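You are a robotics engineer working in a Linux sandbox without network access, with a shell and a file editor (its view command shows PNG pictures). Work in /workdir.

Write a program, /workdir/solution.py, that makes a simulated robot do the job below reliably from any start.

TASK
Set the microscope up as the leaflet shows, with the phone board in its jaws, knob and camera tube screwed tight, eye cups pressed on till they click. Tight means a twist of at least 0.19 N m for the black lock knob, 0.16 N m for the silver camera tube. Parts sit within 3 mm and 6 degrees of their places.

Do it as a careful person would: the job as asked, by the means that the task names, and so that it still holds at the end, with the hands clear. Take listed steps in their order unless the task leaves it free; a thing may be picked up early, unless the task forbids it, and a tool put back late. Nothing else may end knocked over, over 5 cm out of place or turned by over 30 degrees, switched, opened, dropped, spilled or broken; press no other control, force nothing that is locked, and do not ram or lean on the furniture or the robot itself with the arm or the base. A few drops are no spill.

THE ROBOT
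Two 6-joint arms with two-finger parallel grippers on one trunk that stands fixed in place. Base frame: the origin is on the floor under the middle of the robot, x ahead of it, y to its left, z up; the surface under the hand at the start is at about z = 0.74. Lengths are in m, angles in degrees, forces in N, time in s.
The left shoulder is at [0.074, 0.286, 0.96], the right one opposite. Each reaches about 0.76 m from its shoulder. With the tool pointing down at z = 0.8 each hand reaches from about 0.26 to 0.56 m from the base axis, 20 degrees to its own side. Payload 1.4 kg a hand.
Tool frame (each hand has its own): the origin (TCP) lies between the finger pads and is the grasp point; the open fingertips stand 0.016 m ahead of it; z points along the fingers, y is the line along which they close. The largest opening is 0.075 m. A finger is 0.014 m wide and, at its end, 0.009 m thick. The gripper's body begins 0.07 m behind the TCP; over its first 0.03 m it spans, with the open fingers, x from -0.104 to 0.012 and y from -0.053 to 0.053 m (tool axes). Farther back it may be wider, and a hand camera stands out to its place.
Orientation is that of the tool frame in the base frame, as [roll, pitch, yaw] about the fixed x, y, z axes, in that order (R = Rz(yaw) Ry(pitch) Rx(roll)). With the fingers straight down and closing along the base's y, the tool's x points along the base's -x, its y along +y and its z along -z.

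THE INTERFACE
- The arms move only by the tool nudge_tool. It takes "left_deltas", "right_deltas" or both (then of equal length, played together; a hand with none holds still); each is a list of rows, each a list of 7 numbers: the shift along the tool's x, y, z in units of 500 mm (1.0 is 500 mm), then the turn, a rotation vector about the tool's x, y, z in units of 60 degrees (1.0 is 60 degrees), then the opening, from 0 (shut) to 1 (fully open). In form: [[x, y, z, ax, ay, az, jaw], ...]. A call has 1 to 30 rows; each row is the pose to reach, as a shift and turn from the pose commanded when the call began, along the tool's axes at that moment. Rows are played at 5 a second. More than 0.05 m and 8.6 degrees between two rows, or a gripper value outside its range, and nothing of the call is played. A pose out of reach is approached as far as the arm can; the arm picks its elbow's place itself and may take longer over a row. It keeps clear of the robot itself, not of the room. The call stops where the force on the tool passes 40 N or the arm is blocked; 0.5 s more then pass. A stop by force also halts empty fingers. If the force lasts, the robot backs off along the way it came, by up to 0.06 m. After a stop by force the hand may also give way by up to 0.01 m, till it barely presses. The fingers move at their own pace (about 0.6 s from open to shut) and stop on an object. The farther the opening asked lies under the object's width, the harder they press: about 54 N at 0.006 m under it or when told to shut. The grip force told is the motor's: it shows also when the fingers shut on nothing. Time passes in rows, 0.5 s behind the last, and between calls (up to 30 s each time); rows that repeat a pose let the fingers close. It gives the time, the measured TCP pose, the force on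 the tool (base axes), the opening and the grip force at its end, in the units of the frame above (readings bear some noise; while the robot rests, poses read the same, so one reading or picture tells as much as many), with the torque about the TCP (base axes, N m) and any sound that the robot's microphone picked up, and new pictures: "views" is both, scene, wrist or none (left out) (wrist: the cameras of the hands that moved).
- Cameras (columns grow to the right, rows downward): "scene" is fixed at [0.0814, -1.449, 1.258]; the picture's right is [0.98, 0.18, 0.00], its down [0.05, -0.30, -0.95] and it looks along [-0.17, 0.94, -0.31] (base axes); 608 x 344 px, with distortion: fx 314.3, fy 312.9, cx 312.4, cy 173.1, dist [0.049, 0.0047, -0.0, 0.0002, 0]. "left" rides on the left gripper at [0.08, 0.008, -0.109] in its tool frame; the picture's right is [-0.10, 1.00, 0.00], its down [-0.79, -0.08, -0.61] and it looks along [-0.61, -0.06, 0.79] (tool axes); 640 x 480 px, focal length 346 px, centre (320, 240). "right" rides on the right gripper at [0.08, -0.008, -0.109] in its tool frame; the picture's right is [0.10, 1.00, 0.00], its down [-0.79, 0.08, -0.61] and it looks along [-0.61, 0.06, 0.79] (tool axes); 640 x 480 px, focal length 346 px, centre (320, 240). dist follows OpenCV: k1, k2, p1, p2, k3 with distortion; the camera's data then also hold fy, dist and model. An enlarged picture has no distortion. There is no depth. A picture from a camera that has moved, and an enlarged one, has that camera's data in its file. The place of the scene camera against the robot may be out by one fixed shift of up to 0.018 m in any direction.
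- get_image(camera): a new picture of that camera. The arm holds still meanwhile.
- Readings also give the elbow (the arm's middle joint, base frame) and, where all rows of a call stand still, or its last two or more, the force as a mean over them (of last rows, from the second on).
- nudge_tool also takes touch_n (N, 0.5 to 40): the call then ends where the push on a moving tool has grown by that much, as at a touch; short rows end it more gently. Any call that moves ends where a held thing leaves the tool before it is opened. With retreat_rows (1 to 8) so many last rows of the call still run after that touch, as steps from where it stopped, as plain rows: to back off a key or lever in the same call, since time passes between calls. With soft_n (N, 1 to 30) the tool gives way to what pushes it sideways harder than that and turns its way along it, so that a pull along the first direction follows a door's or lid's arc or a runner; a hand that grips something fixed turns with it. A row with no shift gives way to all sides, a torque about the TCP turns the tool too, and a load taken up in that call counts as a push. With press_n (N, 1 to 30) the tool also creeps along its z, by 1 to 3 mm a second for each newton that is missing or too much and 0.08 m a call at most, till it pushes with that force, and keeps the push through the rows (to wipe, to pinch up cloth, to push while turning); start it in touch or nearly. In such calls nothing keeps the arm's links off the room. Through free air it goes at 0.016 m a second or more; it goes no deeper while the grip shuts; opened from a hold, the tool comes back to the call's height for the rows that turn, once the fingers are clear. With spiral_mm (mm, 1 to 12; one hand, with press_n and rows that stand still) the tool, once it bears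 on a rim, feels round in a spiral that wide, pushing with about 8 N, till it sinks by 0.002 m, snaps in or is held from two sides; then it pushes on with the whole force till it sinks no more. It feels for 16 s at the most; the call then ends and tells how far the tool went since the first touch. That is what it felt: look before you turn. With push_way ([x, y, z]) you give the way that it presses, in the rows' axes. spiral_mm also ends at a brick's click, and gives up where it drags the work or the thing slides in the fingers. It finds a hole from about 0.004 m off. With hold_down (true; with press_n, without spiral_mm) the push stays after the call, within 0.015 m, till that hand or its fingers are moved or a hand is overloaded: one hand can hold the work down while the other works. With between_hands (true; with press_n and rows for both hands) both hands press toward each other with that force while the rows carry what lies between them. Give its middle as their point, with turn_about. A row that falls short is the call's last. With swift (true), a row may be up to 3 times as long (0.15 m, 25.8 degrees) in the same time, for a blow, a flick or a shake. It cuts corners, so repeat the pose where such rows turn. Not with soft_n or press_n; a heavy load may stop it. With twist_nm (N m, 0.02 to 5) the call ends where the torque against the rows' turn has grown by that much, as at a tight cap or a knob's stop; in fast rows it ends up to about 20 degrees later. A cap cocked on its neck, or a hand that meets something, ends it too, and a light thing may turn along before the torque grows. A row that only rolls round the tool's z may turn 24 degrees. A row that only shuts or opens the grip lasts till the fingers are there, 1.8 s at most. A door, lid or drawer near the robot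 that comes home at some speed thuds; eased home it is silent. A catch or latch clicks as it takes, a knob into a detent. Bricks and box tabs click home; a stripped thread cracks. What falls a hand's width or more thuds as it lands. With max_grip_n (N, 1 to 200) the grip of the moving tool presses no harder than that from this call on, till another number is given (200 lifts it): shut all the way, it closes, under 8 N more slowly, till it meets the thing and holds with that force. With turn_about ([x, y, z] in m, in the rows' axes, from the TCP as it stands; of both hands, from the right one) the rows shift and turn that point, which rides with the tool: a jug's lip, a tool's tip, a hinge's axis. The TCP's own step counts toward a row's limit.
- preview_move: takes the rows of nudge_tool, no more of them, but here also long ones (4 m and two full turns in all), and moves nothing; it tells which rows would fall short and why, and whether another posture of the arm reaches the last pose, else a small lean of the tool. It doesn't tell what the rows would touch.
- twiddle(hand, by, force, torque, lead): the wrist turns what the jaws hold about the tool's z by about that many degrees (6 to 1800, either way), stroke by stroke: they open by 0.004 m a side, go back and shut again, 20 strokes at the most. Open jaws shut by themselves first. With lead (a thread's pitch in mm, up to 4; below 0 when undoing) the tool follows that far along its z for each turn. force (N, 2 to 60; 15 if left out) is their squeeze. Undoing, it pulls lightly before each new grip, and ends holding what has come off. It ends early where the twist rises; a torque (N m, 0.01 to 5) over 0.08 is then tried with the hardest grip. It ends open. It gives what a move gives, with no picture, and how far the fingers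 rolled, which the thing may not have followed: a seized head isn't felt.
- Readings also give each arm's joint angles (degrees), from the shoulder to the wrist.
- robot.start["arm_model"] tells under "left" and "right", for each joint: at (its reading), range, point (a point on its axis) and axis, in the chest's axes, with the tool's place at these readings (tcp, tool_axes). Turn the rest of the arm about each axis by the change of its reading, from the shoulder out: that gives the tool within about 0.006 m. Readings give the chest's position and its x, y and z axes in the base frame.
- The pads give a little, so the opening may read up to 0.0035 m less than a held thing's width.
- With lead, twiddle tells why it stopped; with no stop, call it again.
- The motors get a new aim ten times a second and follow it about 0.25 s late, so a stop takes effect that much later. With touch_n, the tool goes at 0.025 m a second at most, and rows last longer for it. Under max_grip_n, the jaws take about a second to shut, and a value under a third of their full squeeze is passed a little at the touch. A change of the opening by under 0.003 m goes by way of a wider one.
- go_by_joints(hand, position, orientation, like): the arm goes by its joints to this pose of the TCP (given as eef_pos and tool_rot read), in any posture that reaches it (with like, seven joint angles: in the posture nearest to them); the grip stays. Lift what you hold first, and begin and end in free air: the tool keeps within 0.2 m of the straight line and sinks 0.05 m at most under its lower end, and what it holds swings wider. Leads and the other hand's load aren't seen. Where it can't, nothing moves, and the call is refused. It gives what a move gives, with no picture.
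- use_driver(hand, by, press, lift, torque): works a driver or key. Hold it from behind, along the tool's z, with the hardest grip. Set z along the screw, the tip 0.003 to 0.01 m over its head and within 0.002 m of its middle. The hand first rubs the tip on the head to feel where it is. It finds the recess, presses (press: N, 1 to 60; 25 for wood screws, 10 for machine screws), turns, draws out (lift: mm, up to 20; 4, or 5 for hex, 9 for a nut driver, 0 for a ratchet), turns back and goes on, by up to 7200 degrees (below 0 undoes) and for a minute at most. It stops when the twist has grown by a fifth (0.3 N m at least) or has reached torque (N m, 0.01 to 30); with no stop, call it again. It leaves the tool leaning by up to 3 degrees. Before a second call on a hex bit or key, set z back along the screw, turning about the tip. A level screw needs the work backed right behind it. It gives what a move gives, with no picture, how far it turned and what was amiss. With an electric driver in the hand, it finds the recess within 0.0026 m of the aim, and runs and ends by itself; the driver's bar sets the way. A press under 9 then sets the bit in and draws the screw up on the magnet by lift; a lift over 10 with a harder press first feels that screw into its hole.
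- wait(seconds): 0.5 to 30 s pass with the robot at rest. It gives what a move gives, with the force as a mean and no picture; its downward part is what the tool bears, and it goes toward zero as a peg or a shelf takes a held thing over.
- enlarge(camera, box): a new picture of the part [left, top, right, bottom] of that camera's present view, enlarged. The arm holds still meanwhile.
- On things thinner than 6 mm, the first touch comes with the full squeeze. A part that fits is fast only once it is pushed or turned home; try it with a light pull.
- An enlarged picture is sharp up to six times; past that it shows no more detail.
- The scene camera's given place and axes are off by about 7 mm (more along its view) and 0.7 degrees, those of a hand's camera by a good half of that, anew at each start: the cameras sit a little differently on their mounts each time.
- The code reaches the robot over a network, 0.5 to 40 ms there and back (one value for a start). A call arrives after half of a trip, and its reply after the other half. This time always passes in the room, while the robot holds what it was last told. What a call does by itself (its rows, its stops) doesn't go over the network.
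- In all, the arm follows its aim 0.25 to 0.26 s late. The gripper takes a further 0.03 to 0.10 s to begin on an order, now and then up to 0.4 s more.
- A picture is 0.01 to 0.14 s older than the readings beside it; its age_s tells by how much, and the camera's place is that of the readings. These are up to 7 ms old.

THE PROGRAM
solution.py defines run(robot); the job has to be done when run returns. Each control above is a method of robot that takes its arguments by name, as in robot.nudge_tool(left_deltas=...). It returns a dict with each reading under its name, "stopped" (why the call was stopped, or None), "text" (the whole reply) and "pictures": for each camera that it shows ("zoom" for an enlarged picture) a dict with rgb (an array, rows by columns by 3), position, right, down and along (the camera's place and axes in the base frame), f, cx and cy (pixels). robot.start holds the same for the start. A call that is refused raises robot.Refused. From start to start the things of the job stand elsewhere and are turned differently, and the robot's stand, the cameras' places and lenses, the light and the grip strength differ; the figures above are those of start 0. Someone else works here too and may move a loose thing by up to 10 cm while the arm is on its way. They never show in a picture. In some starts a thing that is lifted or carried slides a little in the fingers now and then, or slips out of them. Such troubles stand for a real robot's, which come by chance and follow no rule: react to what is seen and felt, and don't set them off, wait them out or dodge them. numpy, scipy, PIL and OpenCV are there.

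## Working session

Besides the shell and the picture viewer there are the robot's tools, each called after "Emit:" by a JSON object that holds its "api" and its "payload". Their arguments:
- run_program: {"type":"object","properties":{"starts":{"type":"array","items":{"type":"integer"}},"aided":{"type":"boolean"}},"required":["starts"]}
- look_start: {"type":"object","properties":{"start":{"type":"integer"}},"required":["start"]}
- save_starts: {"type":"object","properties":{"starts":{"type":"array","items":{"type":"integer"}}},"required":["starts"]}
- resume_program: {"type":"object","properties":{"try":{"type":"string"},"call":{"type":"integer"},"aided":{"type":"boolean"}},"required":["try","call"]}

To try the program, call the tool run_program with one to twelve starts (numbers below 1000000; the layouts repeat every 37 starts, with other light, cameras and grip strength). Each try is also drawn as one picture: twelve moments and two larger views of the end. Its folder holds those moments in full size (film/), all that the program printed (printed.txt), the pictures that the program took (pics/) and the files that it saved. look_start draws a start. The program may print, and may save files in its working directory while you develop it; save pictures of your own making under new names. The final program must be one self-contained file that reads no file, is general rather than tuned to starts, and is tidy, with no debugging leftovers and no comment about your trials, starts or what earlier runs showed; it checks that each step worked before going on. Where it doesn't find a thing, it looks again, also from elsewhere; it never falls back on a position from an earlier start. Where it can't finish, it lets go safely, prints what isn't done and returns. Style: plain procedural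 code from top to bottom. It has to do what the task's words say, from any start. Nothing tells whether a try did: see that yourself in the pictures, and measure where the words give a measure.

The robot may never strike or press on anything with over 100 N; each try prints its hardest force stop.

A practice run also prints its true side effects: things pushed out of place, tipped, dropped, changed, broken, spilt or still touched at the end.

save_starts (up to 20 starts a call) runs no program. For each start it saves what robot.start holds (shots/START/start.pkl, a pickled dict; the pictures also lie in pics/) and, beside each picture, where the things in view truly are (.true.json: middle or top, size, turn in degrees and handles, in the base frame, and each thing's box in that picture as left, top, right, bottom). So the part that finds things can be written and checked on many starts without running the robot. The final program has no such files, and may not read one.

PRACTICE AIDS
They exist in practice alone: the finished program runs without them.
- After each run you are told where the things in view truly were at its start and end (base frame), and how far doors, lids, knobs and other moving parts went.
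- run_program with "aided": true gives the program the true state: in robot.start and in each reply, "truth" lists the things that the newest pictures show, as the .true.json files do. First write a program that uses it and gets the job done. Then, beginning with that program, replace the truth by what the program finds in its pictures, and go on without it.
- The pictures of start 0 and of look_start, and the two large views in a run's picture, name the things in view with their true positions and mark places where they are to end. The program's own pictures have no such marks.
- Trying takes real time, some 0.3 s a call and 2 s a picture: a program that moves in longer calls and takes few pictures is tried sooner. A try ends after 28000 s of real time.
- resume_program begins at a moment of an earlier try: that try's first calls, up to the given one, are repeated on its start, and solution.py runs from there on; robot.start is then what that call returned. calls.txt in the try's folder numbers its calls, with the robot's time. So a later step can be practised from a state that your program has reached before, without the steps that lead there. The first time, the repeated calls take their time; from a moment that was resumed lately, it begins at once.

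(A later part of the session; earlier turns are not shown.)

```bash
cd /workdir && sed -n 286,347p src/85_work.py; cat src/90_run.py; cat src/50_world.py
```

```text
    stirs = mm(radii * np.cos(angles), radii * np.sin(angles), 0 * radii) @ turn("z", 0.25 * radii * np.sin(1.6 * angles))
    follow(world, hand, at @ stirs @ inverse(at) @ tool, torques=torques_for(hand, world[hand]["read"], foot, -3.5 * seat[:3, 2]))


def lower_into(world, thing, move):
    """Brings a held thing over its station and puts it in, trying beside its first aim if it meets the rim."""
    hand, stop = move["hand"], move["station"]
    arm, host, depth, way = world[hand], stop["host"], stop["travel"], stop["way"]
    seat_on_host = inverse(place_of(world, host)) @ move["tool"] @ thing["at"]
    aside = move["tool"][:3, 1]
    onward = np.cross(aside, way)

    def seat():
        return place_of(world, host) @ seat_on_host

    def tool_at(height):
        return pose(None, offset) @ seat() @ shift(z=height) @ inverse(thing["at"])

    def over():
        return reading_for(world, hand, tool_at(depth + 0.002)) - [0, 1.7, 0, 0, 0, 0]

    def height():
        return height_over(world, thing, seat())

    offset, entered = np.zeros(3), max(depth - 0.006, 0.3 * depth, 0.0022)
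    travel(world, hand, over())
    world["clicked"] = False
    for attempt, (x, y) in enumerate(((0, 0), (1.2, 0), (-1.2, 0), (0, 1.1), (0, -1.1), (2.4, 0), (-2.4, 0))):
        offset = (x * onward + y * aside + world["dice"].normal(0, 0.7 * min(thing["misses"], 2), 3)) * MM
        offset -= (offset @ way) * way
        if attempt in (0, 1, 3, 5):
            stack = stack_under(host)
            loosen(world, stack[-1], 0.3, 0.01, 0.01, 0.2)
            if not check_grip(world, thing, *stack):
                stack[-1]["lost"] = True
                raise Trouble(f"the {stack[-1]['kind']} is not where it was")
        shoulder, _ = line_up(world, hand, tool_at(depth), apply(thing["at"], foot_of(thing)), way, LEEWAY.get(thing["kind"], 1) * MM)
        aim = arm["read"] - sag_of(world, hand, arm["read"])
        steps = np.arange(arm["read"][1], shoulder + 0.5, 0.4)[1:] - arm["read"][1]
        play(world, hand, [aim + np.eye(6)[1] * (lag_of(world, hand, arm["read"])[1] + step) for step in [0, *steps]])
        glide(world, hand, tool_at(depth - 0.002), tool_at(max(depth - 0.013, -0.006)), 0.003)
        if thing["kind"] == "cup":
            touching = arm["read"]
            for newtons in (7, 11, 16, 22) if height() < 0.005 else ():
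                press(world, hand, touching, place_of(world, thing)[:3, 3], -way * newtons)
                if world["clicked"] or newtons == 22:
                    press(world, hand, touching, place_of(world, thing)[:3, 3], -way * 3)
                    break
            if world["clicked"] or height() < 0:
                return True
        else:
            reached = height()
            if reached > entered and thing["kind"] in STURDY and host["kind"] != "tray":
                work_in(world, thing, tool_at(min(reached, depth)), seat())
            if height() < max(entered, min(reached, depth) - 0.003):
                if depth > 0.007:
                    glide(world, hand, tool_at(height() - 0.002), tool_at(-0.006), 0.005)
                if height() < np.clip(0.45 * depth, 0.0022, 0.008):
                    return True
        still_held(world, thing)
        follow(world, hand, np.array([tool_of(world, hand), *map(tool_at, np.arange(min(height(), depth), depth + 0.004, 0.005) + 0.005),
                                      frames_at(world, hand, over()[None] - [0, 0.3, 0, 0, 0, 0])[6, 0]]))


# ----------------------------------------------------------------------------------------------
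# The leaflet's steps
# ----------------------------------------------------------------------------------------------

EYE_TUBES = [BODY_HEAD @ mm(x, 0, -22) for x in (30, -30)]
# The part, what it goes on, its seats there, and how many millimetres it slides in.
STEPS = [
    ("plate", "base", [mm(0, -33.5, 20)], 4.2),
    ("jaw", "plate", [turn("z", spin) @ mm(-39.4, 0, 1) for spin in (0, 180)], 9),
    ("board", "plate", [mm(z=19)], 9),
    ("lamp", "base", [mm(x, 33.5, 21) for x in (72, -72)], 17),
    ("column", "base", [mm(0, 71.5, 20)], 46),
    ("sleeve", "column", [mm(z=46)], 100),
    ("arm", "column", [mm(z=94)], 52),
    ("knob", "column", [mm(z=152)], 2),
    ("body", "arm", [mm(0, -105, -24.8)], 44.5),
    ("tube", "body", [mm(0, 20, 93)], 4.5),
    ("camera", "tube", [mm(z=14)], 20),
    ("eyepiece", "body", EYE_TUBES, 22),
    ("cup", "eyepiece", [mm(z=45.5)], 6.5),
]


def free_seats(world, kind, host_kind, poses):
    return [(host, at) for host in world["things"] if host["kind"] == host_kind for at in poses
            if not any(t["fitted"] and t["kind"] == kind and t["on"]["slot"] == host["slot"] and misfit(t, at)[0] < 0.01 for t in world["things"])]


def clear_ahead(world):
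    """Moves those parts away from the base that would be hard to get at once the microscope stands tall."""
    future, awkward = dict(world, things=[dict(thing) for thing in world["things"]]), []
    base = middle_of(world, present(world, "base")[0])
    for kind, host_kind, poses, depth in STEPS:
        for real, thing in zip(world["things"], future["things"]):
            if thing["kind"] == kind and not thing["fitted"]:
                seats = free_seats(future, kind, host_kind, poses)
                if not thing["lost"] and host_kind != "base" and norm(middle_of(future, thing) - base) < 0.3:
                    move = next_move(future, thing, seat_stations(future, kind, seats, depth * MM))
                    awkward += [real] * (move is None or bool(move["skewed"]))
                thing.update(on=seats[0][0], at=seats[0][1], fitted=True, lost=False)
    for thing in awkward:
        put_aside(world, thing, base[None], 0.2)


def set_free(world, kind):
    """Sets down what the hands hold, unless it is of this kind, and finds the things that were lost from sight."""
    for thing in things_of(world, "base", "tray", *PARTS):
        if thing["on"] in HANDS and thing["kind"] != kind:
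            release(world, thing)
        if thing["lost"]:
            find_again(world, thing)


def do_step(world, kind, host_kind, poses, depth):
    """Fits all parts of a kind, trying again after each trouble."""
    troubles, cleared = 0, kind != "column"
    while parts := [thing for thing in things_of(world, kind) if not thing["fitted"]]:
        try:
            set_free(world, kind)
            if not cleared:
                cleared = True
                clear_ahead(world)
            fit_one(world, parts, free_seats(world, kind, host_kind, poses), depth * MM)
        except (Trouble, world["robot"].Refused, ValueError) as trouble:
            troubles += 1 + 3 * str(trouble).startswith("no way") + 5 * str(trouble).endswith("not found")
            if troubles > 13 or world["clock"] > TIME_ALLOWED:
                raise
            print(f"Trying again: {trouble}.")


def stand_clear(world):
    """Sets down what the hands may still hold and takes them away from the bench."""
    for hand in sorted(HANDS, key=lambda hand: -np.abs(world[hand]["read"] - PARK).max()):
        for attempt in range(2):
            try:
                if thing := held_by(world, hand):
                    (release, lay_down)[attempt](world, thing)
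                travel(world, hand, PARK)
            except (Trouble, world["robot"].Refused, ValueError) as trouble:
                print(f"While clearing the {hand} hand: {trouble}.")


def run(robot):
    world = new_world(robot)
    try:
        survey(world)
        for step in STEPS:
            do_step(world, *step)
    except (Trouble, robot.Refused, ValueError) as trouble:
        print(f"Giving up: {trouble}.")
    stand_clear(world)
    missing = [thing["kind"] for thing in things_of(world, *PARTS) if not thing["fitted"]]
    print(f"Not fitted: {', '.join(missing)}." if missing else "The microscope is set up.")


# ----------------------------------------------------------------------------------------------
# The world as believed: one Kalman filter over the arms' errors and the poses of all things
# ----------------------------------------------------------------------------------------------

# An arm's share of the filter: joint offsets, the joints' give under weight, errors of the present posture,
# the camera's seat on its mount and the arm's seat on the trunk. Each thing has six slots, in its own axes.
OFFSET, GIVE, DRIFT, MOUNT, SEAT = (slice(k, k + 6) for k in range(0, 30, 6))
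ARM_SLOTS = 30
DRIFT_SD = np.radians([0.15, 0.12, 0.12, 0.16, 0.22, 0.25])
LAG = np.array([0.38, 0.5, 0.4, 0.9, 0.8, 0.62])  # degrees by which friction makes each unloaded joint trail its aim
ARM_MEAN = np.radians(np.r_[np.zeros(6), 0, 0.05, 0.06, 0.7, 1.1, 1.0, np.zeros(12), 0, 0, 0, 0, -1, 0])
ARM_SD = np.r_[np.radians([2.2] * 6), np.radians([1e-3, 0.06, 0.06, 0.25, 0.3, 0.3]), DRIFT_SD,
               0.0023, 0.0023, 0.005, np.radians([0.3] * 3), 0.006, 0.005, 0.005, np.radians([0.3, 0.5, 1e-3])]


def spread_of(across, up, tilt, spin):
    """A covariance from standard deviations in mm and degrees, about a vertical axis."""
    return np.diag(np.r_[np.array([across, across, up]) * MM, np.radians([tilt, tilt, spin])] ** 2)


def upright_spread(shape, at, *sizes):
    """Such a covariance about a thing's middle, in the thing's own axes."""
    to_own = adjoint(inverse(at) @ pose(None, apply(at, shape["middle"])))
    return to_own @ spread_of(*sizes) @ to_own.T


def tool_read(reading, hand):
    return pose(Rotation.from_euler("xyz", reading[hand + "_tool_rot"], degrees=True).as_matrix(), reading[hand + "_eef_pos"])


def camera_read(picture):
    u, _, v = np.linalg.svd(np.array([picture["right"], picture["down"], picture["along"]]).T)
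    return pose(u @ v, picture["position"])


def new_world(robot):
    kinds = [*KINDS, *PAIRS]
    things = [{"slot": 2 * ARM_SLOTS + 6 * k, "kind": kind, "shape": shape_of(kind), "at": np.eye(4), "on": None,
               "lost": True, "fitted": False, "sunk": 0.0, "score": 0.0, "shoves": 0, "misses": 0, "left at": [], "confirmed": False}
              for k, kind in enumerate(kinds)]
    world = {"robot": robot, "things": things, "floor": TABLE, "edge": (0.0, 0.0), "right end": 0.0,
             "clicked": False, "clock": 0.0, "leads": [], "dice": np.random.default_rng(0),
             "spread": np.diag(np.r_[ARM_SD, ARM_SD, np.zeros(6 * len(kinds))] ** 2)}
    for k, hand in enumerate(HANDS):
        tool = tool_read(robot.start, hand)
        q = joints_for(hand, tool)
        world[hand] = {"slot": k * ARM_SLOTS, "errors": ARM_MEAN.copy(), "read": q, "aim": q, "jaw": 1.0,
                       "width": robot.start[hand + "_width"], "load": NO_LOAD, "droop": np.zeros(6), "adrift": True, "failures": [], "lag": LAG.copy(),
                       "mount": inverse(tool) @ camera_read(robot.start["pictures"][hand])}
    return world


def slots(owner, part=slice(0, 6)):
    return slice(owner["slot"] + part.start, owner["slot"] + part.stop)


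def joint_errors(world, hand, q):
    """By how many degrees the joints truly stand beyond their readings."""
    arm = world[hand]
    errors = arm["errors"]
    return np.degrees(errors[OFFSET] + errors[DRIFT] + errors[GIVE] * weight_torques(hand, q, arm["load"]))


def true_joints(world, hand):
    return world[hand]["read"] + joint_errors(world, hand, world[hand]["read"])


def seat_of(world, hand):
    """The small motion that takes the arm from where it is built to where it truly is."""
    return shoulder_of(hand) @ from_twist(world[hand]["errors"][SEAT]) @ inverse(shoulder_of(hand))


def tool_of(world, hand):
    return seat_of(world, hand) @ forward(hand, true_joints(world, hand))


def mount_of(world, hand):
    return world[hand]["mount"] @ from_twist(world[hand]["errors"][MOUNT])


def camera_of(world, hand):
    return tool_of(world, hand) @ mount_of(world, hand)


def place_of(world, thing):
    """The pose in the base frame of a tool, or of a thing, whose own pose is kept relative to what it is on."""
    if thing in HANDS:
        return tool_of(world, thing)
    return place_of(world, thing["on"]) @ thing["at"] if thing["on"] else thing["at"]


def motion_of(world, thing):
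    """How a tool or a thing moves, in its own axes, with the filter's values."""
    motion = np.zeros((6, len(world["spread"])))
    if thing in HANDS:
        arm, back = world[thing], inverse(tool_of(world, thing))
        joints = adjoint(back @ seat_of(world, thing)) @ joint_motions(thing, true_joints(world, thing))[0]
        motion[:, slots(arm, SEAT)] = adjoint(back @ shoulder_of(thing))
        motion[:, slots(arm, OFFSET)] = motion[:, slots(arm, DRIFT)] = joints
        motion[:, slots(arm, GIVE)] = joints * weight_torques(thing, arm["read"], arm["load"])
        return motion
    if thing["on"]:
        motion = adjoint(inverse(thing["at"])) @ motion_of(world, thing["on"])
    motion[:, slots(thing)] = np.eye(6)
    return motion


def camera_motion(world, hand):
    motion = adjoint(inverse(mount_of(world, hand))) @ motion_of(world, hand)
    motion[:, slots(world[hand], MOUNT)] = np.eye(6)
    return motion


def things_of(world, *kinds):
    return [thing for thing in world["things"] if thing["kind"] in kinds]


def present(world, *kinds):
    """The things whose places are known, of all kinds or of these."""
    return [thing for thing in things_of(world, *kinds or KINDS) if not any(t["lost"] for t in stack_under(thing))]


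def stack_under(thing):
    """A thing, what it is on, and so on down."""
    return [thing] + (stack_under(thing["on"]) if thing["on"] and thing["on"] not in HANDS else [])


def middle_of(world, thing):
    return apply(place_of(world, thing), thing["shape"]["middle"])


def put_thing(world, thing, at, spread, on=None):
    """Forgets what was known of a thing's pose and begins anew."""
    thing.update(at=at, on=on, lost=False)
    world["spread"][slots(thing)] = world["spread"][:, slots(thing)] = 0
    world["spread"][slots(thing), slots(thing)] = spread


def hand_over(world, thing, on):
    """From now on a thing rides on this hand or thing, or on none, from where it is believed to be."""
    place, motion = place_of(world, thing), motion_of(world, thing)
    thing.update(on=on, at=inverse(place_of(world, on)) @ place if on else place)
    if on:
        motion -= adjoint(inverse(thing["at"])) @ motion_of(world, on)
    world["spread"][slots(thing)] = motion @ world["spread"]
    world["spread"][:, slots(thing)] = world["spread"] @ motion.T


def suppose(world, thing, at, spread):
    """Takes in that a thing must be near this pose, as far as the spread, in the pose's axes, says."""
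    motion = np.zeros((6, len(world["spread"])))
    motion[:, slots(thing)] = np.eye(6)
    before = world["spread"][slots(thing), slots(thing)]
    learn(world, motion, np.linalg.inv(spread), before @ np.linalg.solve(before + spread, to_twist(inverse(thing["at"]) @ at)))


def loosen(world, thing, *sizes):
    """Admits that a thing may have moved by so much."""
    spread = upright_spread(thing["shape"], place_of(world, thing), *sizes)
    world["spread"][slots(thing), slots(thing)] += spread


def note_joints(world, hand, q):
    """Takes over a new reading; the errors of the old posture fade with the distance gone."""
    arm = world[hand]
    gone = np.abs(q - arm["read"])
    kept = np.exp(-gone.max() / 90) * (1 - 0.25 * np.minimum(gone, 1))
    drift = slots(arm, DRIFT)
    arm["read"] = q
    arm["errors"][DRIFT] *= kept
    world["spread"][drift] *= kept[:, None]
    world["spread"][:, drift] *= kept
    world["spread"][drift, drift] += np.diag((1 - kept ** 2) * DRIFT_SD ** 2)


def learn(world, motion, information, moved):
    """The filter's step for a measured small motion, which already allows for what was known before."""
    spread = world["spread"]
    link = spread @ motion.T
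    before = motion @ link
    change = link @ np.linalg.solve(before + np.eye(6) * 1e-12, moved)
    spread -= link @ np.linalg.solve(np.eye(6) + information @ before, information) @ link.T
    world["spread"] = (spread + spread.T) / 2
    for hand in HANDS:
        world[hand]["errors"] += change[slots(world[hand], slice(0, ARM_SLOTS))]
    for thing in world["things"]:
        thing["at"] = thing["at"] @ from_twist(change[slots(thing)])


def scene_of(world, view, things):
    """These things, then the hand that took the picture and the robot's trunk, in the axes of the camera."""
    back, tool = inverse(view["camera"]), inverse(mount_of(world, view["hand"]))
    return [(thing["shape"], back @ place_of(world, thing)) for thing in things] + \
        [(fingers_at(round(view["width"] / MM * 10)), tool), (palm_shape(), tool), (trunk_shape(), back)]


def in_sight(view, shape, at):
    """The radius in pixels at which a thing shows, or 0."""
    middle = apply(at, shape["middle"])
    size = view["f"] * shape["radius"] / max(middle[2], 0.02)
    return size * (middle[2] > 0.02 and in_frame(view, project(view, middle), -size))


def study(world, view, first=(), others=True):
    """Fits the things in a picture one by one and learns from each; gives the fits by the things' slots."""
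    hand, fits = view["hand"], {}
    view["camera"] = camera_of(world, hand)
    things = [t for t in present(world) if in_sight(view, t["shape"], inverse(view["camera"]) @ place_of(world, t))]
    distance = [norm(middle_of(world, t) - view["camera"][:3, 3]) for t in things]
    wanted = [k for k, t in enumerate(things) if t in first]
    rest = [k for k in np.argsort(distance) if others and k not in wanted and distance[k] < 0.5 and
            things[k]["kind"] in LANDMARKS and things[k]["on"] not in HANDS]
    for k in sorted(wanted + rest[:5], key=lambda k: -things[k]["shape"]["radius"]):
        thing, scene = things[k], scene_of(world, view, things)
        motion = motion_of(world, thing) - adjoint(inverse(scene[k][1])) @ camera_motion(world, hand)
        spread = motion @ world["spread"] @ motion.T + np.eye(6) * 1e-12
        fit = match(view, scene, k, spread)
        if others and k in wanted and belied(fit) and thing["on"] not in HANDS:
            wider = match(view, scene, k, 9 * spread)
            if believable(wider) and wider["fit"] > max(0.55, fit["fit"] + 0.1):
                fit, drift = wider, slots(world[hand], DRIFT)
                world["spread"][drift, drift] += np.diag(3 * DRIFT_SD ** 2)
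                loosen(world, thing, *((0.5, 0.5, 0.5, 0.5) if thing["on"] else (5, 0.1, 0.1, 4)))
        fits[thing["slot"]] = fit
        if believable(fit) and (k in wanted or fit["surprise"] < 3.5):
            learn(world, motion, fit["information"], fit["moved"])
            view["camera"] = camera_of(world, hand)
    return fits


def believable(fit):
    return fit is not None and fit["fit"] > 0.45 and fit["surprise"] < 6 and fit["length"] > 50


def belied(fit):
    """Whether enough of a thing's place shows to tell that it is not there."""
    return fit is not None and fit["length"] > 50 and not believable(fit)


def study_fingers(world, view):
    """The fingers in a picture tell where its camera sits on the hand."""
    hand = view["hand"]
    view["camera"] = camera_of(world, hand)
    scene = scene_of(world, view, [])
    motion = np.zeros((6, len(world["spread"])))
    motion[:, slots(world[hand], MOUNT)] = -adjoint(inverse(scene[0][1]))
    fit = match(view, scene, 0, motion @ world["spread"] @ motion.T, 400)
    if believable(fit):
        learn(world, motion, fit["information"], fit["moved"])
    return fit
```

```bash
cd /workdir && cat src/60_search.py
```

```text
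# ----------------------------------------------------------------------------------------------
# Finding things: poses on a grid are rated by colours and edges, and the best ones are fitted
# ----------------------------------------------------------------------------------------------

def add_maps(view):
    """At half size: how much each pixel looks like each paint, and how near it is to an edge of each direction."""
    rgb = cv2.pyrDown(view["rgb"]).astype(np.float32)
    least = np.minimum.reduce(cv2.split(rgb))
    low, high = np.percentile(least, (80, 96))
    rgb = rgb * np.float32(PALETTE[PAINT["table"]] / np.median(rgb[(least >= low) & (least <= high)], 0)) + 8
    mean = rgb @ np.full(3, 1 / 3, np.float32)
    tints, paints = rgb / mean[..., None] - 1, []
    for name, colour in zip(COLOURS, np.float32(PALETTE + 8)):
        tint, light = colour / colour.mean() - 1, np.log(mean / colour.mean())
        depth = np.clip(tints @ tint / (tint @ tint + 1e-6), 0.6, 1.7)
        off_tint = norm(tints - depth[..., None] * tint) / ((0.16 if name == "black" else 0.08) + 0.16 * norm(tint))
        darkest = {"black": -3, "silver": -1.1, "blue": -1, "white": -0.3, "table": -0.25, "foam": -0.3}.get(name, -0.7)
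        paints.append(np.exp(-off_tint ** 2 / 2 - (light - np.clip(light, darkest, 0.5)) ** 2 / 0.06))
    paints[PAINT["glass"]] = np.max([paints[PAINT[name]] for name in ("glass", "black", "silver")], 0)
    right, down = (cv2.Sobel(view["tones"], -1, *order, scale=1 / 8) for order in ((1, 0), (0, 1)))
    xx, yy, xy = (np.einsum("...i,...i", *pair) for pair in ((right, right), (down, down), (right, down)))
    level, slant = (xx - yy) / (xx + yy + 5), 2 * xy / (xx + yy + 5)
    edges = [np.uint8(np.maximum(cv2.addWeighted(level, np.cos(a), slant, np.sin(a), 0), 0) * 255) for a in np.arange(8) * np.pi / 4]
    view["paints"] = np.uint8(np.array(paints) * 255)
    view["edges"] = {size: np.array([cv2.blur(cv2.dilate(e, np.ones((size, size), np.uint8)), (3, 3))[::2, ::2] for e in edges])
                     for size in (5, 11)}


def add_known(world, view, things):
    """At half size: how far off the known things and the hand are, and where they account for the colour seen."""
    if "paints" not in view:
        add_maps(view)
    pixels = np.stack(np.meshgrid(*(np.arange(3.0, n, 8) for n in view["size"])), -1)
    depth, paint, _, owner = (v.reshape(*pixels.shape[:2], -1).repeat(4, 0).repeat(4, 1)[..., 0]
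                              for v in cast(scene_of(world, view, things), rays_of(view, pixels).reshape(-1, 3)))
    view["depth"] = np.pad(np.float32(np.minimum(depth, 9))[1:-1, 1:-1], 1)
    view["known"] = np.isin(owner, [k for k, t in enumerate(things) if t["kind"] in ("leaflet", "carton")]) | (owner >= len(things))
    for p in np.unique(paint[owner >= 0]):
        view["known"] |= (cv2.dilate(np.uint8((paint == p) & (owner >= 0)), None, iterations=3) > 0) & (view["paints"][p] > 100)


def half_pixels(view, x, y, z):
    """Where points in the camera's axes fall in the half-size maps, as one number each."""
    (cx, cy), (width, height) = view["centre"].tolist(), (view["size"] // 2).tolist()
    scale = view["f"] / 2 / np.maximum(z, 0.01)
    return np.int32(np.clip(y * scale + (cy + 1) / 2, 0, height - 1)) * width + np.int32(np.clip(x * scale + (cx + 1) / 2, 0, width - 1))


@functools.cache
def template(kind, round_about, down):
    """Edge points with their directions, and points on faces with their paints, as seen from one side."""
    shape = shape_of(kind)
    view = {"f": 500.0, "centre": np.array([319.5, 319.5]), "size": np.array([640, 640])}
    at = shift(z=max(0.35, 3 * shape["radius"])) @ turn("y", 180 - 15 * down) @ turn("z", -20 * round_about) @ \
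        shift(*-shape["middle"])
    line, rng = outline(view, [(shape, at)], 0, 120), np.random.default_rng(0)
    weights = np.cumsum(sureness(line["change"]) + 0.3 * line["border"])
    picked = np.searchsorted(weights, (np.arange(48) * 0.618034 % 1) * weights[-1])
    ends = shape["points"][shape["edges"][line["edges"][picked]]]
    rays = rays_of(view, np.stack(np.meshgrid(*np.linspace(line["pixels"].min(0), line["pixels"].max(0), 50).T), -1))
    depth, paint = cast([(shape, at)], rays.reshape(-1, 3))[:2]
    grid = paint.reshape(50, 50).astype(np.uint8)
    inner = (cv2.erode(grid, None) == cv2.dilate(grid, None)).ravel()
    weights = np.isfinite(depth) * (inner + 0.01)
    weights /= np.maximum(np.bincount(paint, weights)[paint], 2) ** 0.75
    spots = rng.choice(len(paint), 24, p=weights / weights.sum())
    faces = apply(inverse(at), rays.reshape(-1, 3)[spots] * depth[spots, None])
    return np.float32(faces.T), paint[spots], np.float32(line["points"][picked].T), np.float32(unit(ends[:, 1] - ends[:, 0]).T)


def rate(view, kind, poses, fine):
    """For many poses of a thing: the shares of its edges and of its colours that are there, and the share in sight."""
    local = np.float32(inverse(view["camera"]) @ poses)
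    spin, place, n = local[:, :3, :3], local[:, :3, 3:], 48 if fine else 16
    way = -np.einsum("ni,nij->nj", apply(local, shape_of(kind)["middle"]), spin)
    sides = np.round(np.degrees(np.arctan2(way[:, 1], way[:, 0])) / 20) % 18 * 13 + np.round(np.degrees(np.arccos(unit(way)[:, 2])) / 15)
    sides, which = np.unique(sides.astype(int), return_inverse=True)
    faces, paints, points, tangents = (np.array(v) for v in zip(*(template(kind, *divmod(int(s), 13)) for s in sides)))
    x, y, z = np.moveaxis(spin @ faces[which, :, :n // 2] + place, 1, 0)
    spots = half_pixels(view, x, y, z)
    seen = np.float32(view["depth"].take(spots) > z - 0.015)
    colours = np.einsum("ij,ij->i", view["paints"].take(paints[which, :n // 2] * view["depth"].size + spots), seen)
    shown = seen @ np.ones(n // 2, np.float32)
    colours, edges = colours / 255 / (shown + 0.2), np.zeros(len(poses))
    some = np.flatnonzero(colours > 0.45)
    x, y, z = np.moveaxis(spin[some] @ points[which[some], :, :n] + place[some], 1, 0)
    dx, dy, dz = np.moveaxis(spin[some] @ tangents[which[some], :, :n], 1, 0)
    spots = half_pixels(view, x, y, z)
    seen = np.float32(view["depth"].take(spots) > z - 0.015)
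    normal = np.int32(np.arctan2(dx * z - x * dz, y * dz - dy * z) * (8 / np.pi) + 8.5) % 8
    met = view["edges"][5 if fine else 11].take(normal * view["depth"].size + spots)
    edges[some] = np.einsum("ij,ij->i", met, seen) / 255 / (seen @ np.ones(n, np.float32) + 1)
    return edges, colours, shown / (n // 2)


def view_worth(views, places, radius):
    """How good each picture is for a thing of this radius at each of these places."""
    worth = []
    for view in views:
        local = apply(inverse(view["camera"]), places)
        x, y, z = local.T[:, None] + 0.7 * radius * np.array([[0, 1, -1, 0, 0], [0, 0, 0, 1, -1], [0] * 5])[..., None]
        seen = view["depth"].take(half_pixels(view, x, y, z)) > np.maximum(z - radius - 0.03, 0.01)
        worth.append(seen.mean(0) ** 3 / np.maximum(norm(local), 0.2 + radius) ** 2)
    return np.array(worth)


def rate_all(views, kind, poses, fine, count):
    """The ratings of many poses, each from the pictures that show its place best."""
    shape = shape_of(kind)
    places, which = np.unique(np.round(apply(poses, shape["middle"]) / 0.02).astype(int) @ [1, 1000, 1000000],
                              return_index=True, return_inverse=True)[1:]
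    worth = view_worth(views, apply(poses[places], shape["middle"]), shape["radius"])
    worth *= worth >= np.sort(worth, 0)[-min(count, len(views))]
    total, weight = np.zeros(len(poses)), np.zeros(len(poses))
    for view, good in zip(views, worth):
        chosen = np.flatnonzero(good[which] > 0.3)
        for some in np.array_split(chosen, len(chosen) // 5000 + 1) if len(chosen) else ():
            edges, colours, seen = rate(view, kind, poses[some], fine)
            total[some] += edges * colours * seen ** 2
            weight[some] += seen ** 2
    return total / (weight + 0.1)


def floor_at(world, places):
    """The height of the table, or of the tray or the base on it, under these places."""
    floor = np.full(len(places), TABLE)
    for thing in present(world, "tray", "base"):
        _, _, half, _, high = thing["shape"]["solids"][0]
        floor[(np.abs(apply(inverse(thing["at"]), places)[:, :2]) < half).all(1)] = TABLE + high
    return floor


def table_room(world, points):
    """How far points are beyond the table's near edge."""
    return points[..., 0] - world["edge"][0] - world["edge"][1] * points[..., 1]


def likely_places(views, kind, region, step):
    """The places on a grid near which some picture shows the thing's main colour beside an edge."""
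    shape = shape_of(kind)
    places = np.stack(np.meshgrid(*(np.arange(low, high, step) for low, high in region), [TABLE + 0.015]), -1).reshape(-1, 3)
    worth = view_worth(views, places, 0.01)
    worth *= worth >= np.sort(worth, 0)[-min(2, len(views))]
    likely = np.zeros(len(places), bool)
    size = np.ones((min(int(shape["radius"] * 700), 90) + 3,) * 2, np.uint8)
    for view, good in zip(views, worth > 0):
        if good.any():
            near = np.minimum(cv2.dilate(view["paints"][shape["main"]] * ~view["known"], None), view["edges"][5].max(0))
            spots = half_pixels(view, *apply(inverse(view["camera"]), places[good]).T)
            likely[good] |= cv2.dilate(cv2.blur(near, (3, 3)), size).take(spots) > 130
    return places[likely]


def distinct(kind, poses, scores, count, apart):
    """The best poses that differ from each other by so many metres at some corner."""
    shape = shape_of(kind)
    marks = shape["middle"] + np.vstack([np.zeros(3), np.eye(3) * shape["radius"] * 0.6])
    order = np.argsort(-scores)[:4000]
    alike = likenesses(kind)
    marks = marks[[0, 3]] if len(alike) > 2 else marks
    spots, kept = apply(poses[order], marks), []
    while len(order) and len(kept) < count:
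        kept.append(order[0])
        others = (norm(spots[:, None] - apply(poses[order[0]] @ alike[:2], marks)).max(2) > apart).all(1)
        order, spots = order[others], spots[others]
    return poses[kept], scores[kept]


def leaning_candidates(world, views, kind, poses):
    """Poses near these at which a thing seems to lie if it may lean on something."""
    shape, rng = shape_of(kind), world["dice"]
    for size in (1, 1, 0.6, 0.35) if len(poses) else ():
        pivots = pose(None, apply(poses, shape["middle"]))
        turns = Rotation.from_rotvec(rng.normal(0, 0.2 * size, (250 * len(poses), 3))).as_matrix()
        nudges = pose(turns, rng.normal(0, size * np.array([0.002, 0.002, 0.004]), (len(turns), 3))).reshape(250, -1, 4, 4)
        tried = (pivots @ nudges @ inverse(pivots) @ poses).reshape(-1, 4, 4)
        tried = np.concatenate([poses, tried[(tried[:, 2, :3] @ shape["skin"].T + tried[:, 2, 3:] > TABLE - 0.002).all(1)]])
        poses = distinct(kind, tried, rate_all(views, kind, tried, True, 3), 6, 0.25 * shape["radius"] + 0.003)[0]
    return [at for at in poses[:3] if unclaimed(world, kind, at)]


def candidates(world, views, kind, region, rests, count, spread=3):
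    """The poses in a region at which a thing of this kind most seems to lie."""
    shape = shape_of(kind)
    step = 0.004 + 0.07 * shape["radius"]
    places = likely_places(views, kind, region, step)
    places = places[table_room(world, places) > 0]
    places[:, 2] = floor_at(world, places) if shape["radius"] < 0.1 else TABLE
    found, ratings = [np.zeros((0, 4, 4))], [np.zeros(0)]
    for rest in rests if len(places) else ():
        alike = KINDS[kind][1] if abs(rest[2, 2]) > 0.999 else 1
        gap = min(np.degrees(1.6 * step / shape["radius"]), 24)
        spins = turn("z", np.array([-90.0]) if kind in BYSTANDERS else np.arange(0, 360 / alike, gap if alike <= 2 else 360))
        poses = (shift(*places.T)[:, None] @ (spins @ rest)).reshape(-1, 4, 4)
        poses = distinct(kind, poses, rate_all(views, kind, poses, False, min(spread, 2)), 40, 2 * step)[0]
        nudges = np.stack(np.meshgrid(*[np.linspace(-0.9, 0.9, 5)] * 2, np.linspace(-0.8, 0.8, 5 if alike <= 2 else 1)), -1).reshape(-1, 3)
        pivots = pose(None, apply(poses, shape["middle"]))[:, None]
        poses = (pivots @ shift(*nudges.T[:2] * step) @ turn("z", nudges[:, 2] * gap) @ inverse(pivots) @ poses[:, None]).reshape(-1, 4, 4)
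        found.append(poses)
    for tray in present(world, "tray"):
        found += [tray["at"] @ mm(*at, foot) @ turn("z", np.arange(4) * 90.0) for kinds, at, _, foot in TRAY_HOLES if kind in kinds]
    poses = np.concatenate(found)
    if not len(poses):
        return []
    poses, ratings = distinct(kind, poses, rate_all(views, kind, poses, True, spread), 3 * count, 0.25 * shape["radius"] + 0.003)
    free = [k for k, at in enumerate(poses) if unclaimed(world, kind, at)][:count]
    return [poses[k] for k in free if ratings[k] > max(0.15, 0.6 * ratings[free[0]])]


def colour_match(view, shape, at):
    """For a thing at this pose in the camera's axes: how well its colours are there and end at its rim, and its share in sight."""
    corners = project(view, apply(at, shape["points"]))
    step = max(2.0, np.ptp(corners, axis=0).max() / 26)
    pixels = np.stack(np.meshgrid(*map(np.arange, corners.min(0) - 4 * step, corners.max(0) + 5 * step, [step] * 2)), -1)
    rays = rays_of(view, pixels)
    depth, paint = (v.reshape(rays.shape[:2]) for v in cast([(shape, at)], rays.reshape(-1, 3))[:2])
    spots, inside = half_pixels(view, *np.moveaxis(rays, -1, 0)), np.isfinite(depth)
    clear = view["depth"].take(spots) > np.minimum(depth, apply(at, shape["middle"])[2] + 9 * inside) - 0.005
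    near, far = (cv2.dilate(np.uint8(inside), None, iterations=n) for n in (1, 3))
    ring = spots[(far > near) & clear & ~view["known"].take(spots)]
    spilt = view["paints"][shape["main"]].take(ring) / 255 @ (1 - view["paints"][PAINT["silver"]].take(ring) / 255) / (len(ring) + 20)
    weights = (inside & clear) * (0.1 + (cv2.erode(np.uint8(paint), None) == cv2.dilate(np.uint8(paint), None)))
    own = (view["paints"].take(paint * view["depth"].size + spots) * weights).sum() / 255 / (weights.sum() + 0.5)
    return own * (1 - spilt) ** 2, (inside & clear).sum() / (inside.sum() + 1)


def shading_match(view, shape, at):
    """For a thing of one colour at this pose in the camera's axes: how well its upper faces are the bright ones."""
    corners = project(view, apply(at, shape["points"]))
    pixels = np.stack(np.meshgrid(*map(np.arange, np.floor(corners.min(0)), corners.max(0) + 1)), -1)
    depth, paint, normal, _ = cast([(shape, at)], rays_of(view, pixels).reshape(-1, 3))
    inner = cv2.erode(np.uint8((paint == shape["main"]) & np.isfinite(depth)).reshape(pixels.shape[:2]), None, iterations=2) > 0
    if inner.sum() < 30:
        return 0.7
    upward = cv2.GaussianBlur(np.float32(normal @ view["camera"][2, :3]).reshape(inner.shape), (0, 0), 1.1)
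    a, b = (v[inner] - v[inner].mean() for v in (upward, sample(view["tones"], pixels)[..., 0]))
    return np.clip(0.4 + 0.8 * (a @ b) / (norm(a) * norm(b) + 1e-6), 0.4, 1.1)


def judge(world, views, kind, at, others, sizes, count):
    """Fits a supposed thing to its best pictures in turn; gives a score of up to 1 and the fitted pose."""
    shape = shape_of(kind)
    worth = view_worth(views, apply(at, shape["middle"])[None], shape["radius"])[:, 0]
    spread, shake = upright_spread(shape, at, *sizes), upright_spread(shape, at, 1.5, 1.5, 0.4, 0.4)
    total, weight = 0.0, 0.12
    for k in np.argsort(-worth)[:min(count, (worth > 0.3).sum())]:
        view = views[k]
        scene = scene_of(world, view, others)
        fit = match(view, [(shape, inverse(view["camera"]) @ at)] + scene, 0, spread + shake, 80)
        if fit:
            colours, seen = colour_match(view, shape, fit["at"])
            colours *= shading_match(view, shape, fit["at"]) if kind == "jaw" else 1
            total += fit["fit"] * colours * np.exp(-max(fit["surprise"] - 2.5, 0) / 4) * seen ** 2
            weight += seen ** 2
            if believable(fit):
                at = at @ from_twist(spread @ np.linalg.solve(spread + shake, fit["moved"]))
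                spread = spread - spread @ np.linalg.solve(np.eye(6) + fit["information"] @ (spread + shake), fit["information"]) @ spread
            if weight > 1 and total < 0.15 * weight:
                break
    return total / weight, at


def solid_distance(shape, points):
    """How far points, given in a thing's axes, lie outside its plain solids."""
    flat, least = np.float32(points.reshape(-1, 3).T), np.float32(np.inf)
    for at, form, half, low, high in shape["solids"]:
        x, y, z = np.float32(at[:3, :3].T) @ flat - np.float32(at[:3, 3] @ at[:3, :3] + [0, 0, (low + high) / 2])[:, None]
        x, y = (np.abs(x) - float(half[0]), np.abs(y) - float(half[1])) if form == "square" else (np.sqrt(x * x + y * y) - float(half[0]), -1)
        z = np.abs(z) - float(high - low) / 2
        outside = np.sqrt(np.maximum(x, 0) ** 2 + np.maximum(y, np.float32(0)) ** 2 + np.maximum(z, 0) ** 2)
        least = np.minimum(least, outside + np.minimum(np.maximum(np.maximum(x, y), z), 0))
    return least.reshape(points.shape[:-1])


def overlap(world, shape, at, thing):
    """The share of either of two things' surfaces that lies in the other."""
    between = inverse(place_of(world, thing)) @ at
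    if norm(apply(between, shape["middle"]) - thing["shape"]["middle"]) > shape["radius"] + thing["shape"]["radius"]:
        return 0.0
    return max((solid_distance(thing["shape"], apply(between, shape["skin"])) < 0.001).mean(),
               (solid_distance(shape, apply(inverse(between), thing["shape"]["skin"])) < 0.001).mean())


def unclaimed(world, kind, at):
    """Whether no known thing is where this one would be; the tray and the base may hold a part of it."""
    return all(overlap(world, shape_of(kind), at, thing) < (0.45 if thing["kind"] in ("tray", "base", "stand") else 0.12)
               for thing in present(world))


def settle(world, thing, guess, fitted, across):
    """Enters a found thing; one that is much as a resting guess has it is taken to be at that guess's height."""
    shape = thing["shape"]
    rise = np.inf if guess is None else (apply(fitted, shape["middle"]) - apply(guess, shape["middle"]))[2]
    resting = abs(rise) < 0.003 + 0.04 * shape["radius"] or thing["kind"] not in GRIPS
    if resting and guess[2, 2] > 0.999 and fitted[2, 2] > 0.99:
        middle = apply(fitted, shape["middle"]) - rise * UP
        at, sizes = pose(None, middle) @ turn("z", heading(fitted)) @ shift(*-shape["middle"]), (across, 0.4, 0.3, 5)
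    elif resting and angle_between(guess[2, :3], fitted[2, :3]) < 6:
        at, sizes = shift(z=-rise) @ fitted, (across, 0.8, 2.5, 5)
    else:
        at, sizes = fitted, (across, 2.5, 5, 5)
    put_thing(world, thing, at, upright_spread(shape, at, *sizes))
    lowest = apply(at, shape["points"])[:, 2].min()
    thing["sunk"] = max(floor_at(world, at[None, :3, 3])[0] - lowest, 0.0) * (thing["kind"] in GRIPS and at[2, 2] > 0.98)
    if thing["kind"] == "board" and abs(lowest - TABLE - STAND_HEIGHT * MM) < 0.002:
        stand = next(t for t in world["things"] if t["kind"] == "stand")
        put_thing(world, stand, at @ mm(z=-STAND_HEIGHT), spread_of(0.1, 0.1, 0.1, 0.1))


def guesses_for(world, views, kind, region, care):
    """How a thing may lie in a region: for each way a score, the resting pose that was tried if any, and the fitted pose.

    With care 0 one picture will do, with 2 any part may have fallen over, and with 3 it may lean on something."""
    rests = rest_poses(kind)[0] if kind in TOP_HEAVY or (care > 1 and kind in GRIPS) else [shift(*-shape_of(kind)["middle"][:2])]
    rests, known, guesses = rests + [mm(z=STAND_HEIGHT)] * (kind == "board"), present(world), []
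    poses = candidates(world, views, kind, region, rests, 4 + 4 * (len(rests) > 2), 3 if care else 1)
    for guess in poses:
        score, fitted = judge(world, views, kind, guess, known, *(((3, 1.5, 4, 6), 4) if care else ((12, 12, 4, 6), 1)))
        guesses.append((score * (1 if guess[2, 2] > 0.999 or kind in TOP_HEAVY else 0.85), guess, fitted if care else guess))
    if care > 2 and kind in GRIPS and max([score for score, _, _ in guesses], default=1) < 0.6:
        for guess in leaning_candidates(world, views, kind, np.array(poses + [fitted for _, _, fitted in guesses])):
            score, fitted = judge(world, views, kind, guess, known, (3, 3, 6, 6), 4)
            guesses.append((0.85 * score, None, fitted))
    return guesses


def search(world, views, kinds, region, care=1):
    """Looks for the missing things of these kinds in the pictures, the surest first; gives those that it found.

    Places that looked a little like a thing are kept as leads."""
    found, wanted = [], [t for t in world["things"] if t["lost"] and t["kind"] in kinds and not t["on"]]
    for _ in range(3):
        missing = dict.fromkeys(t["kind"] for t in wanted if t["lost"])
        if not missing or not views:
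            break
        before = len(found)
        for view in views:
            add_known(world, view, present(world))
        guesses = [(*guess, kind) for kind in missing for guess in guesses_for(world, views, kind, region, care)]
        for score, guess, fitted, kind in sorted(guesses, key=lambda g: -g[0]):
            thing = next((t for t in wanted if t["lost"] and t["kind"] == kind), None)
            enough = 0.15 if kind in BYSTANDERS else 0.3 if care < 3 else 0.4 if kind in PALE else 0.25
            if thing and score > enough and unclaimed(world, kind, fitted):
                settle(world, thing, guess, fitted, 4 if care else 25)
                thing["score"] = score
                found.append(thing)
            if care < 3 and score > 0.06:
                world["leads"].append((score, kind, fitted))
        if len(found) == before or care > 2:
            break
    return found


def find_leaflet(world, views):
    """Finds the leaflet, which stands at the back facing the robot, by the pattern of its panels."""
    ink = np.float32([list(row) for row in LEAFLET_INK.split()])
    cells = apply(SHEET, np.stack(np.meshgrid(np.arange(-202.5, 210, 15), np.arange(114.5, -148, -15), 0), -1).reshape(-1, 3) * MM)
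    for view in views:
        add_known(world, view, present(world))
        light = np.log(cv2.pyrDown(view["rgb"]).min(2) + np.float32(20))
        view["ink"] = cv2.GaussianBlur(np.minimum(cv2.blur(cv2.dilate(light, np.ones((21, 21))), (15, 15)) - light, 1.1), (0, 0), 1.8)

    def likeness(spots, every):
        poses, due = shift(spots[:, 0], spots[:, 1], TABLE) @ turn("z", spots[:, 2]), ink.ravel()[::every]
        total = np.zeros(len(spots))
        for view in views:
            local = np.float32(inverse(view["camera"]) @ poses)
            some = np.flatnonzero((local[:, 2, 3] > 0.15) & (norm(local[:, :2, 3]) < 1.2 * local[:, 2, 3]))
            x, y, z = np.moveaxis(local[some, :3, :3] @ np.float32(cells[::every].T) + local[some, :3, 3:], 1, 0)
            pixels = half_pixels(view, x, y, z)
            seen, dark = np.float32(view["depth"].take(pixels) > z), view["ink"].take(pixels)
            count = seen.sum(1, keepdims=True) + 1e-3
            a, b = ((v - (v * seen).sum(1, keepdims=True) / count) * seen for v in (dark, due))
            total[some] += np.maximum((a * b).sum(1) / (norm(a) * norm(b) + 1e-3), 0) ** 4 * count[:, 0] * every / ink.size
        return total

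    def grid(*axes):
        return np.stack(np.meshgrid(*axes), -1).reshape(-1, 3)

    spots = grid(np.arange(0.48, 0.86, 0.014), np.arange(-0.45, 0.3, 0.016), np.arange(-102, -77, 6))
    for every, kept, size in ((3, 12, 0.5), (1, 1, 0.2)):
        spots = (spots[np.argsort(-likeness(spots, every))[:kept], None] + grid(*[(-1, 0, 1)] * 3) * [0.014, 0.016, 6] * size).reshape(-1, 3)
    scores = likeness(spots, 1)
    if scores.max() > 0.4:
        x, y, yaw = spots[scores.argmax()]
        leaflet = next(t for t in world["things"] if t["kind"] == "leaflet")
        put_thing(world, leaflet, shift(x, y, TABLE) @ turn("z", yaw), spread_of(3, 0.1, 0.1, 1))


def find_table_edge(world, views):
    """Finds the table's near edge, the longest straight step from dark to light: its x at y = 0, and its slope."""
    xs, ys = np.arange(0, 0.42, 0.004), np.arange(-0.6, 0.6, 0.02)
    cells, steps, counts = np.stack(np.meshgrid(xs, ys, TABLE), -1)[:, :, 0], 0.0, 0.5
    for view in views:
        add_known(world, view, present(world))
        x, y, z = np.moveaxis(apply(inverse(view["camera"]), cells), -1, 0)
        pixels = half_pixels(view, x, y, z)
        light = np.log(cv2.pyrDown(view["rgb"]).min(2) + np.float32(20)).take(pixels)
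        seen = (view["depth"].take(pixels) > z) & (z > 0.05)
        seen = seen[:, 2:] & seen[:, :-2]
        steps, counts = steps + seen * np.clip(light[:, 2:] - light[:, :-2], -0.15, 0.15), counts + seen
    lines = np.stack(np.meshgrid(np.arange(0.05, 0.4, 0.002), np.arange(-0.2, 0.2, 0.005)), -1).reshape(-1, 2)
    columns = np.clip(np.round((lines[:, :1] + lines[:, 1:] * ys) / 0.004).astype(int) - 1, 0, len(xs) - 3)
    world["edge"] = lines[(steps / counts)[np.arange(len(ys)), columns].sum(1).argmax()]


def review(world, views, things):
    """Learns from earlier pictures where these things are, and then places those pictures' cameras anew."""
    now = {hand: world[hand]["read"] for hand in HANDS}
    for view in views:
        note_joints(world, view["hand"], view["q"])
        study(world, view, things, others=False)
    for view in views:
        note_joints(world, view["hand"], view["q"])
        view["camera"] = camera_of(world, view["hand"])
    for hand in HANDS:
        note_joints(world, hand, now[hand])
```

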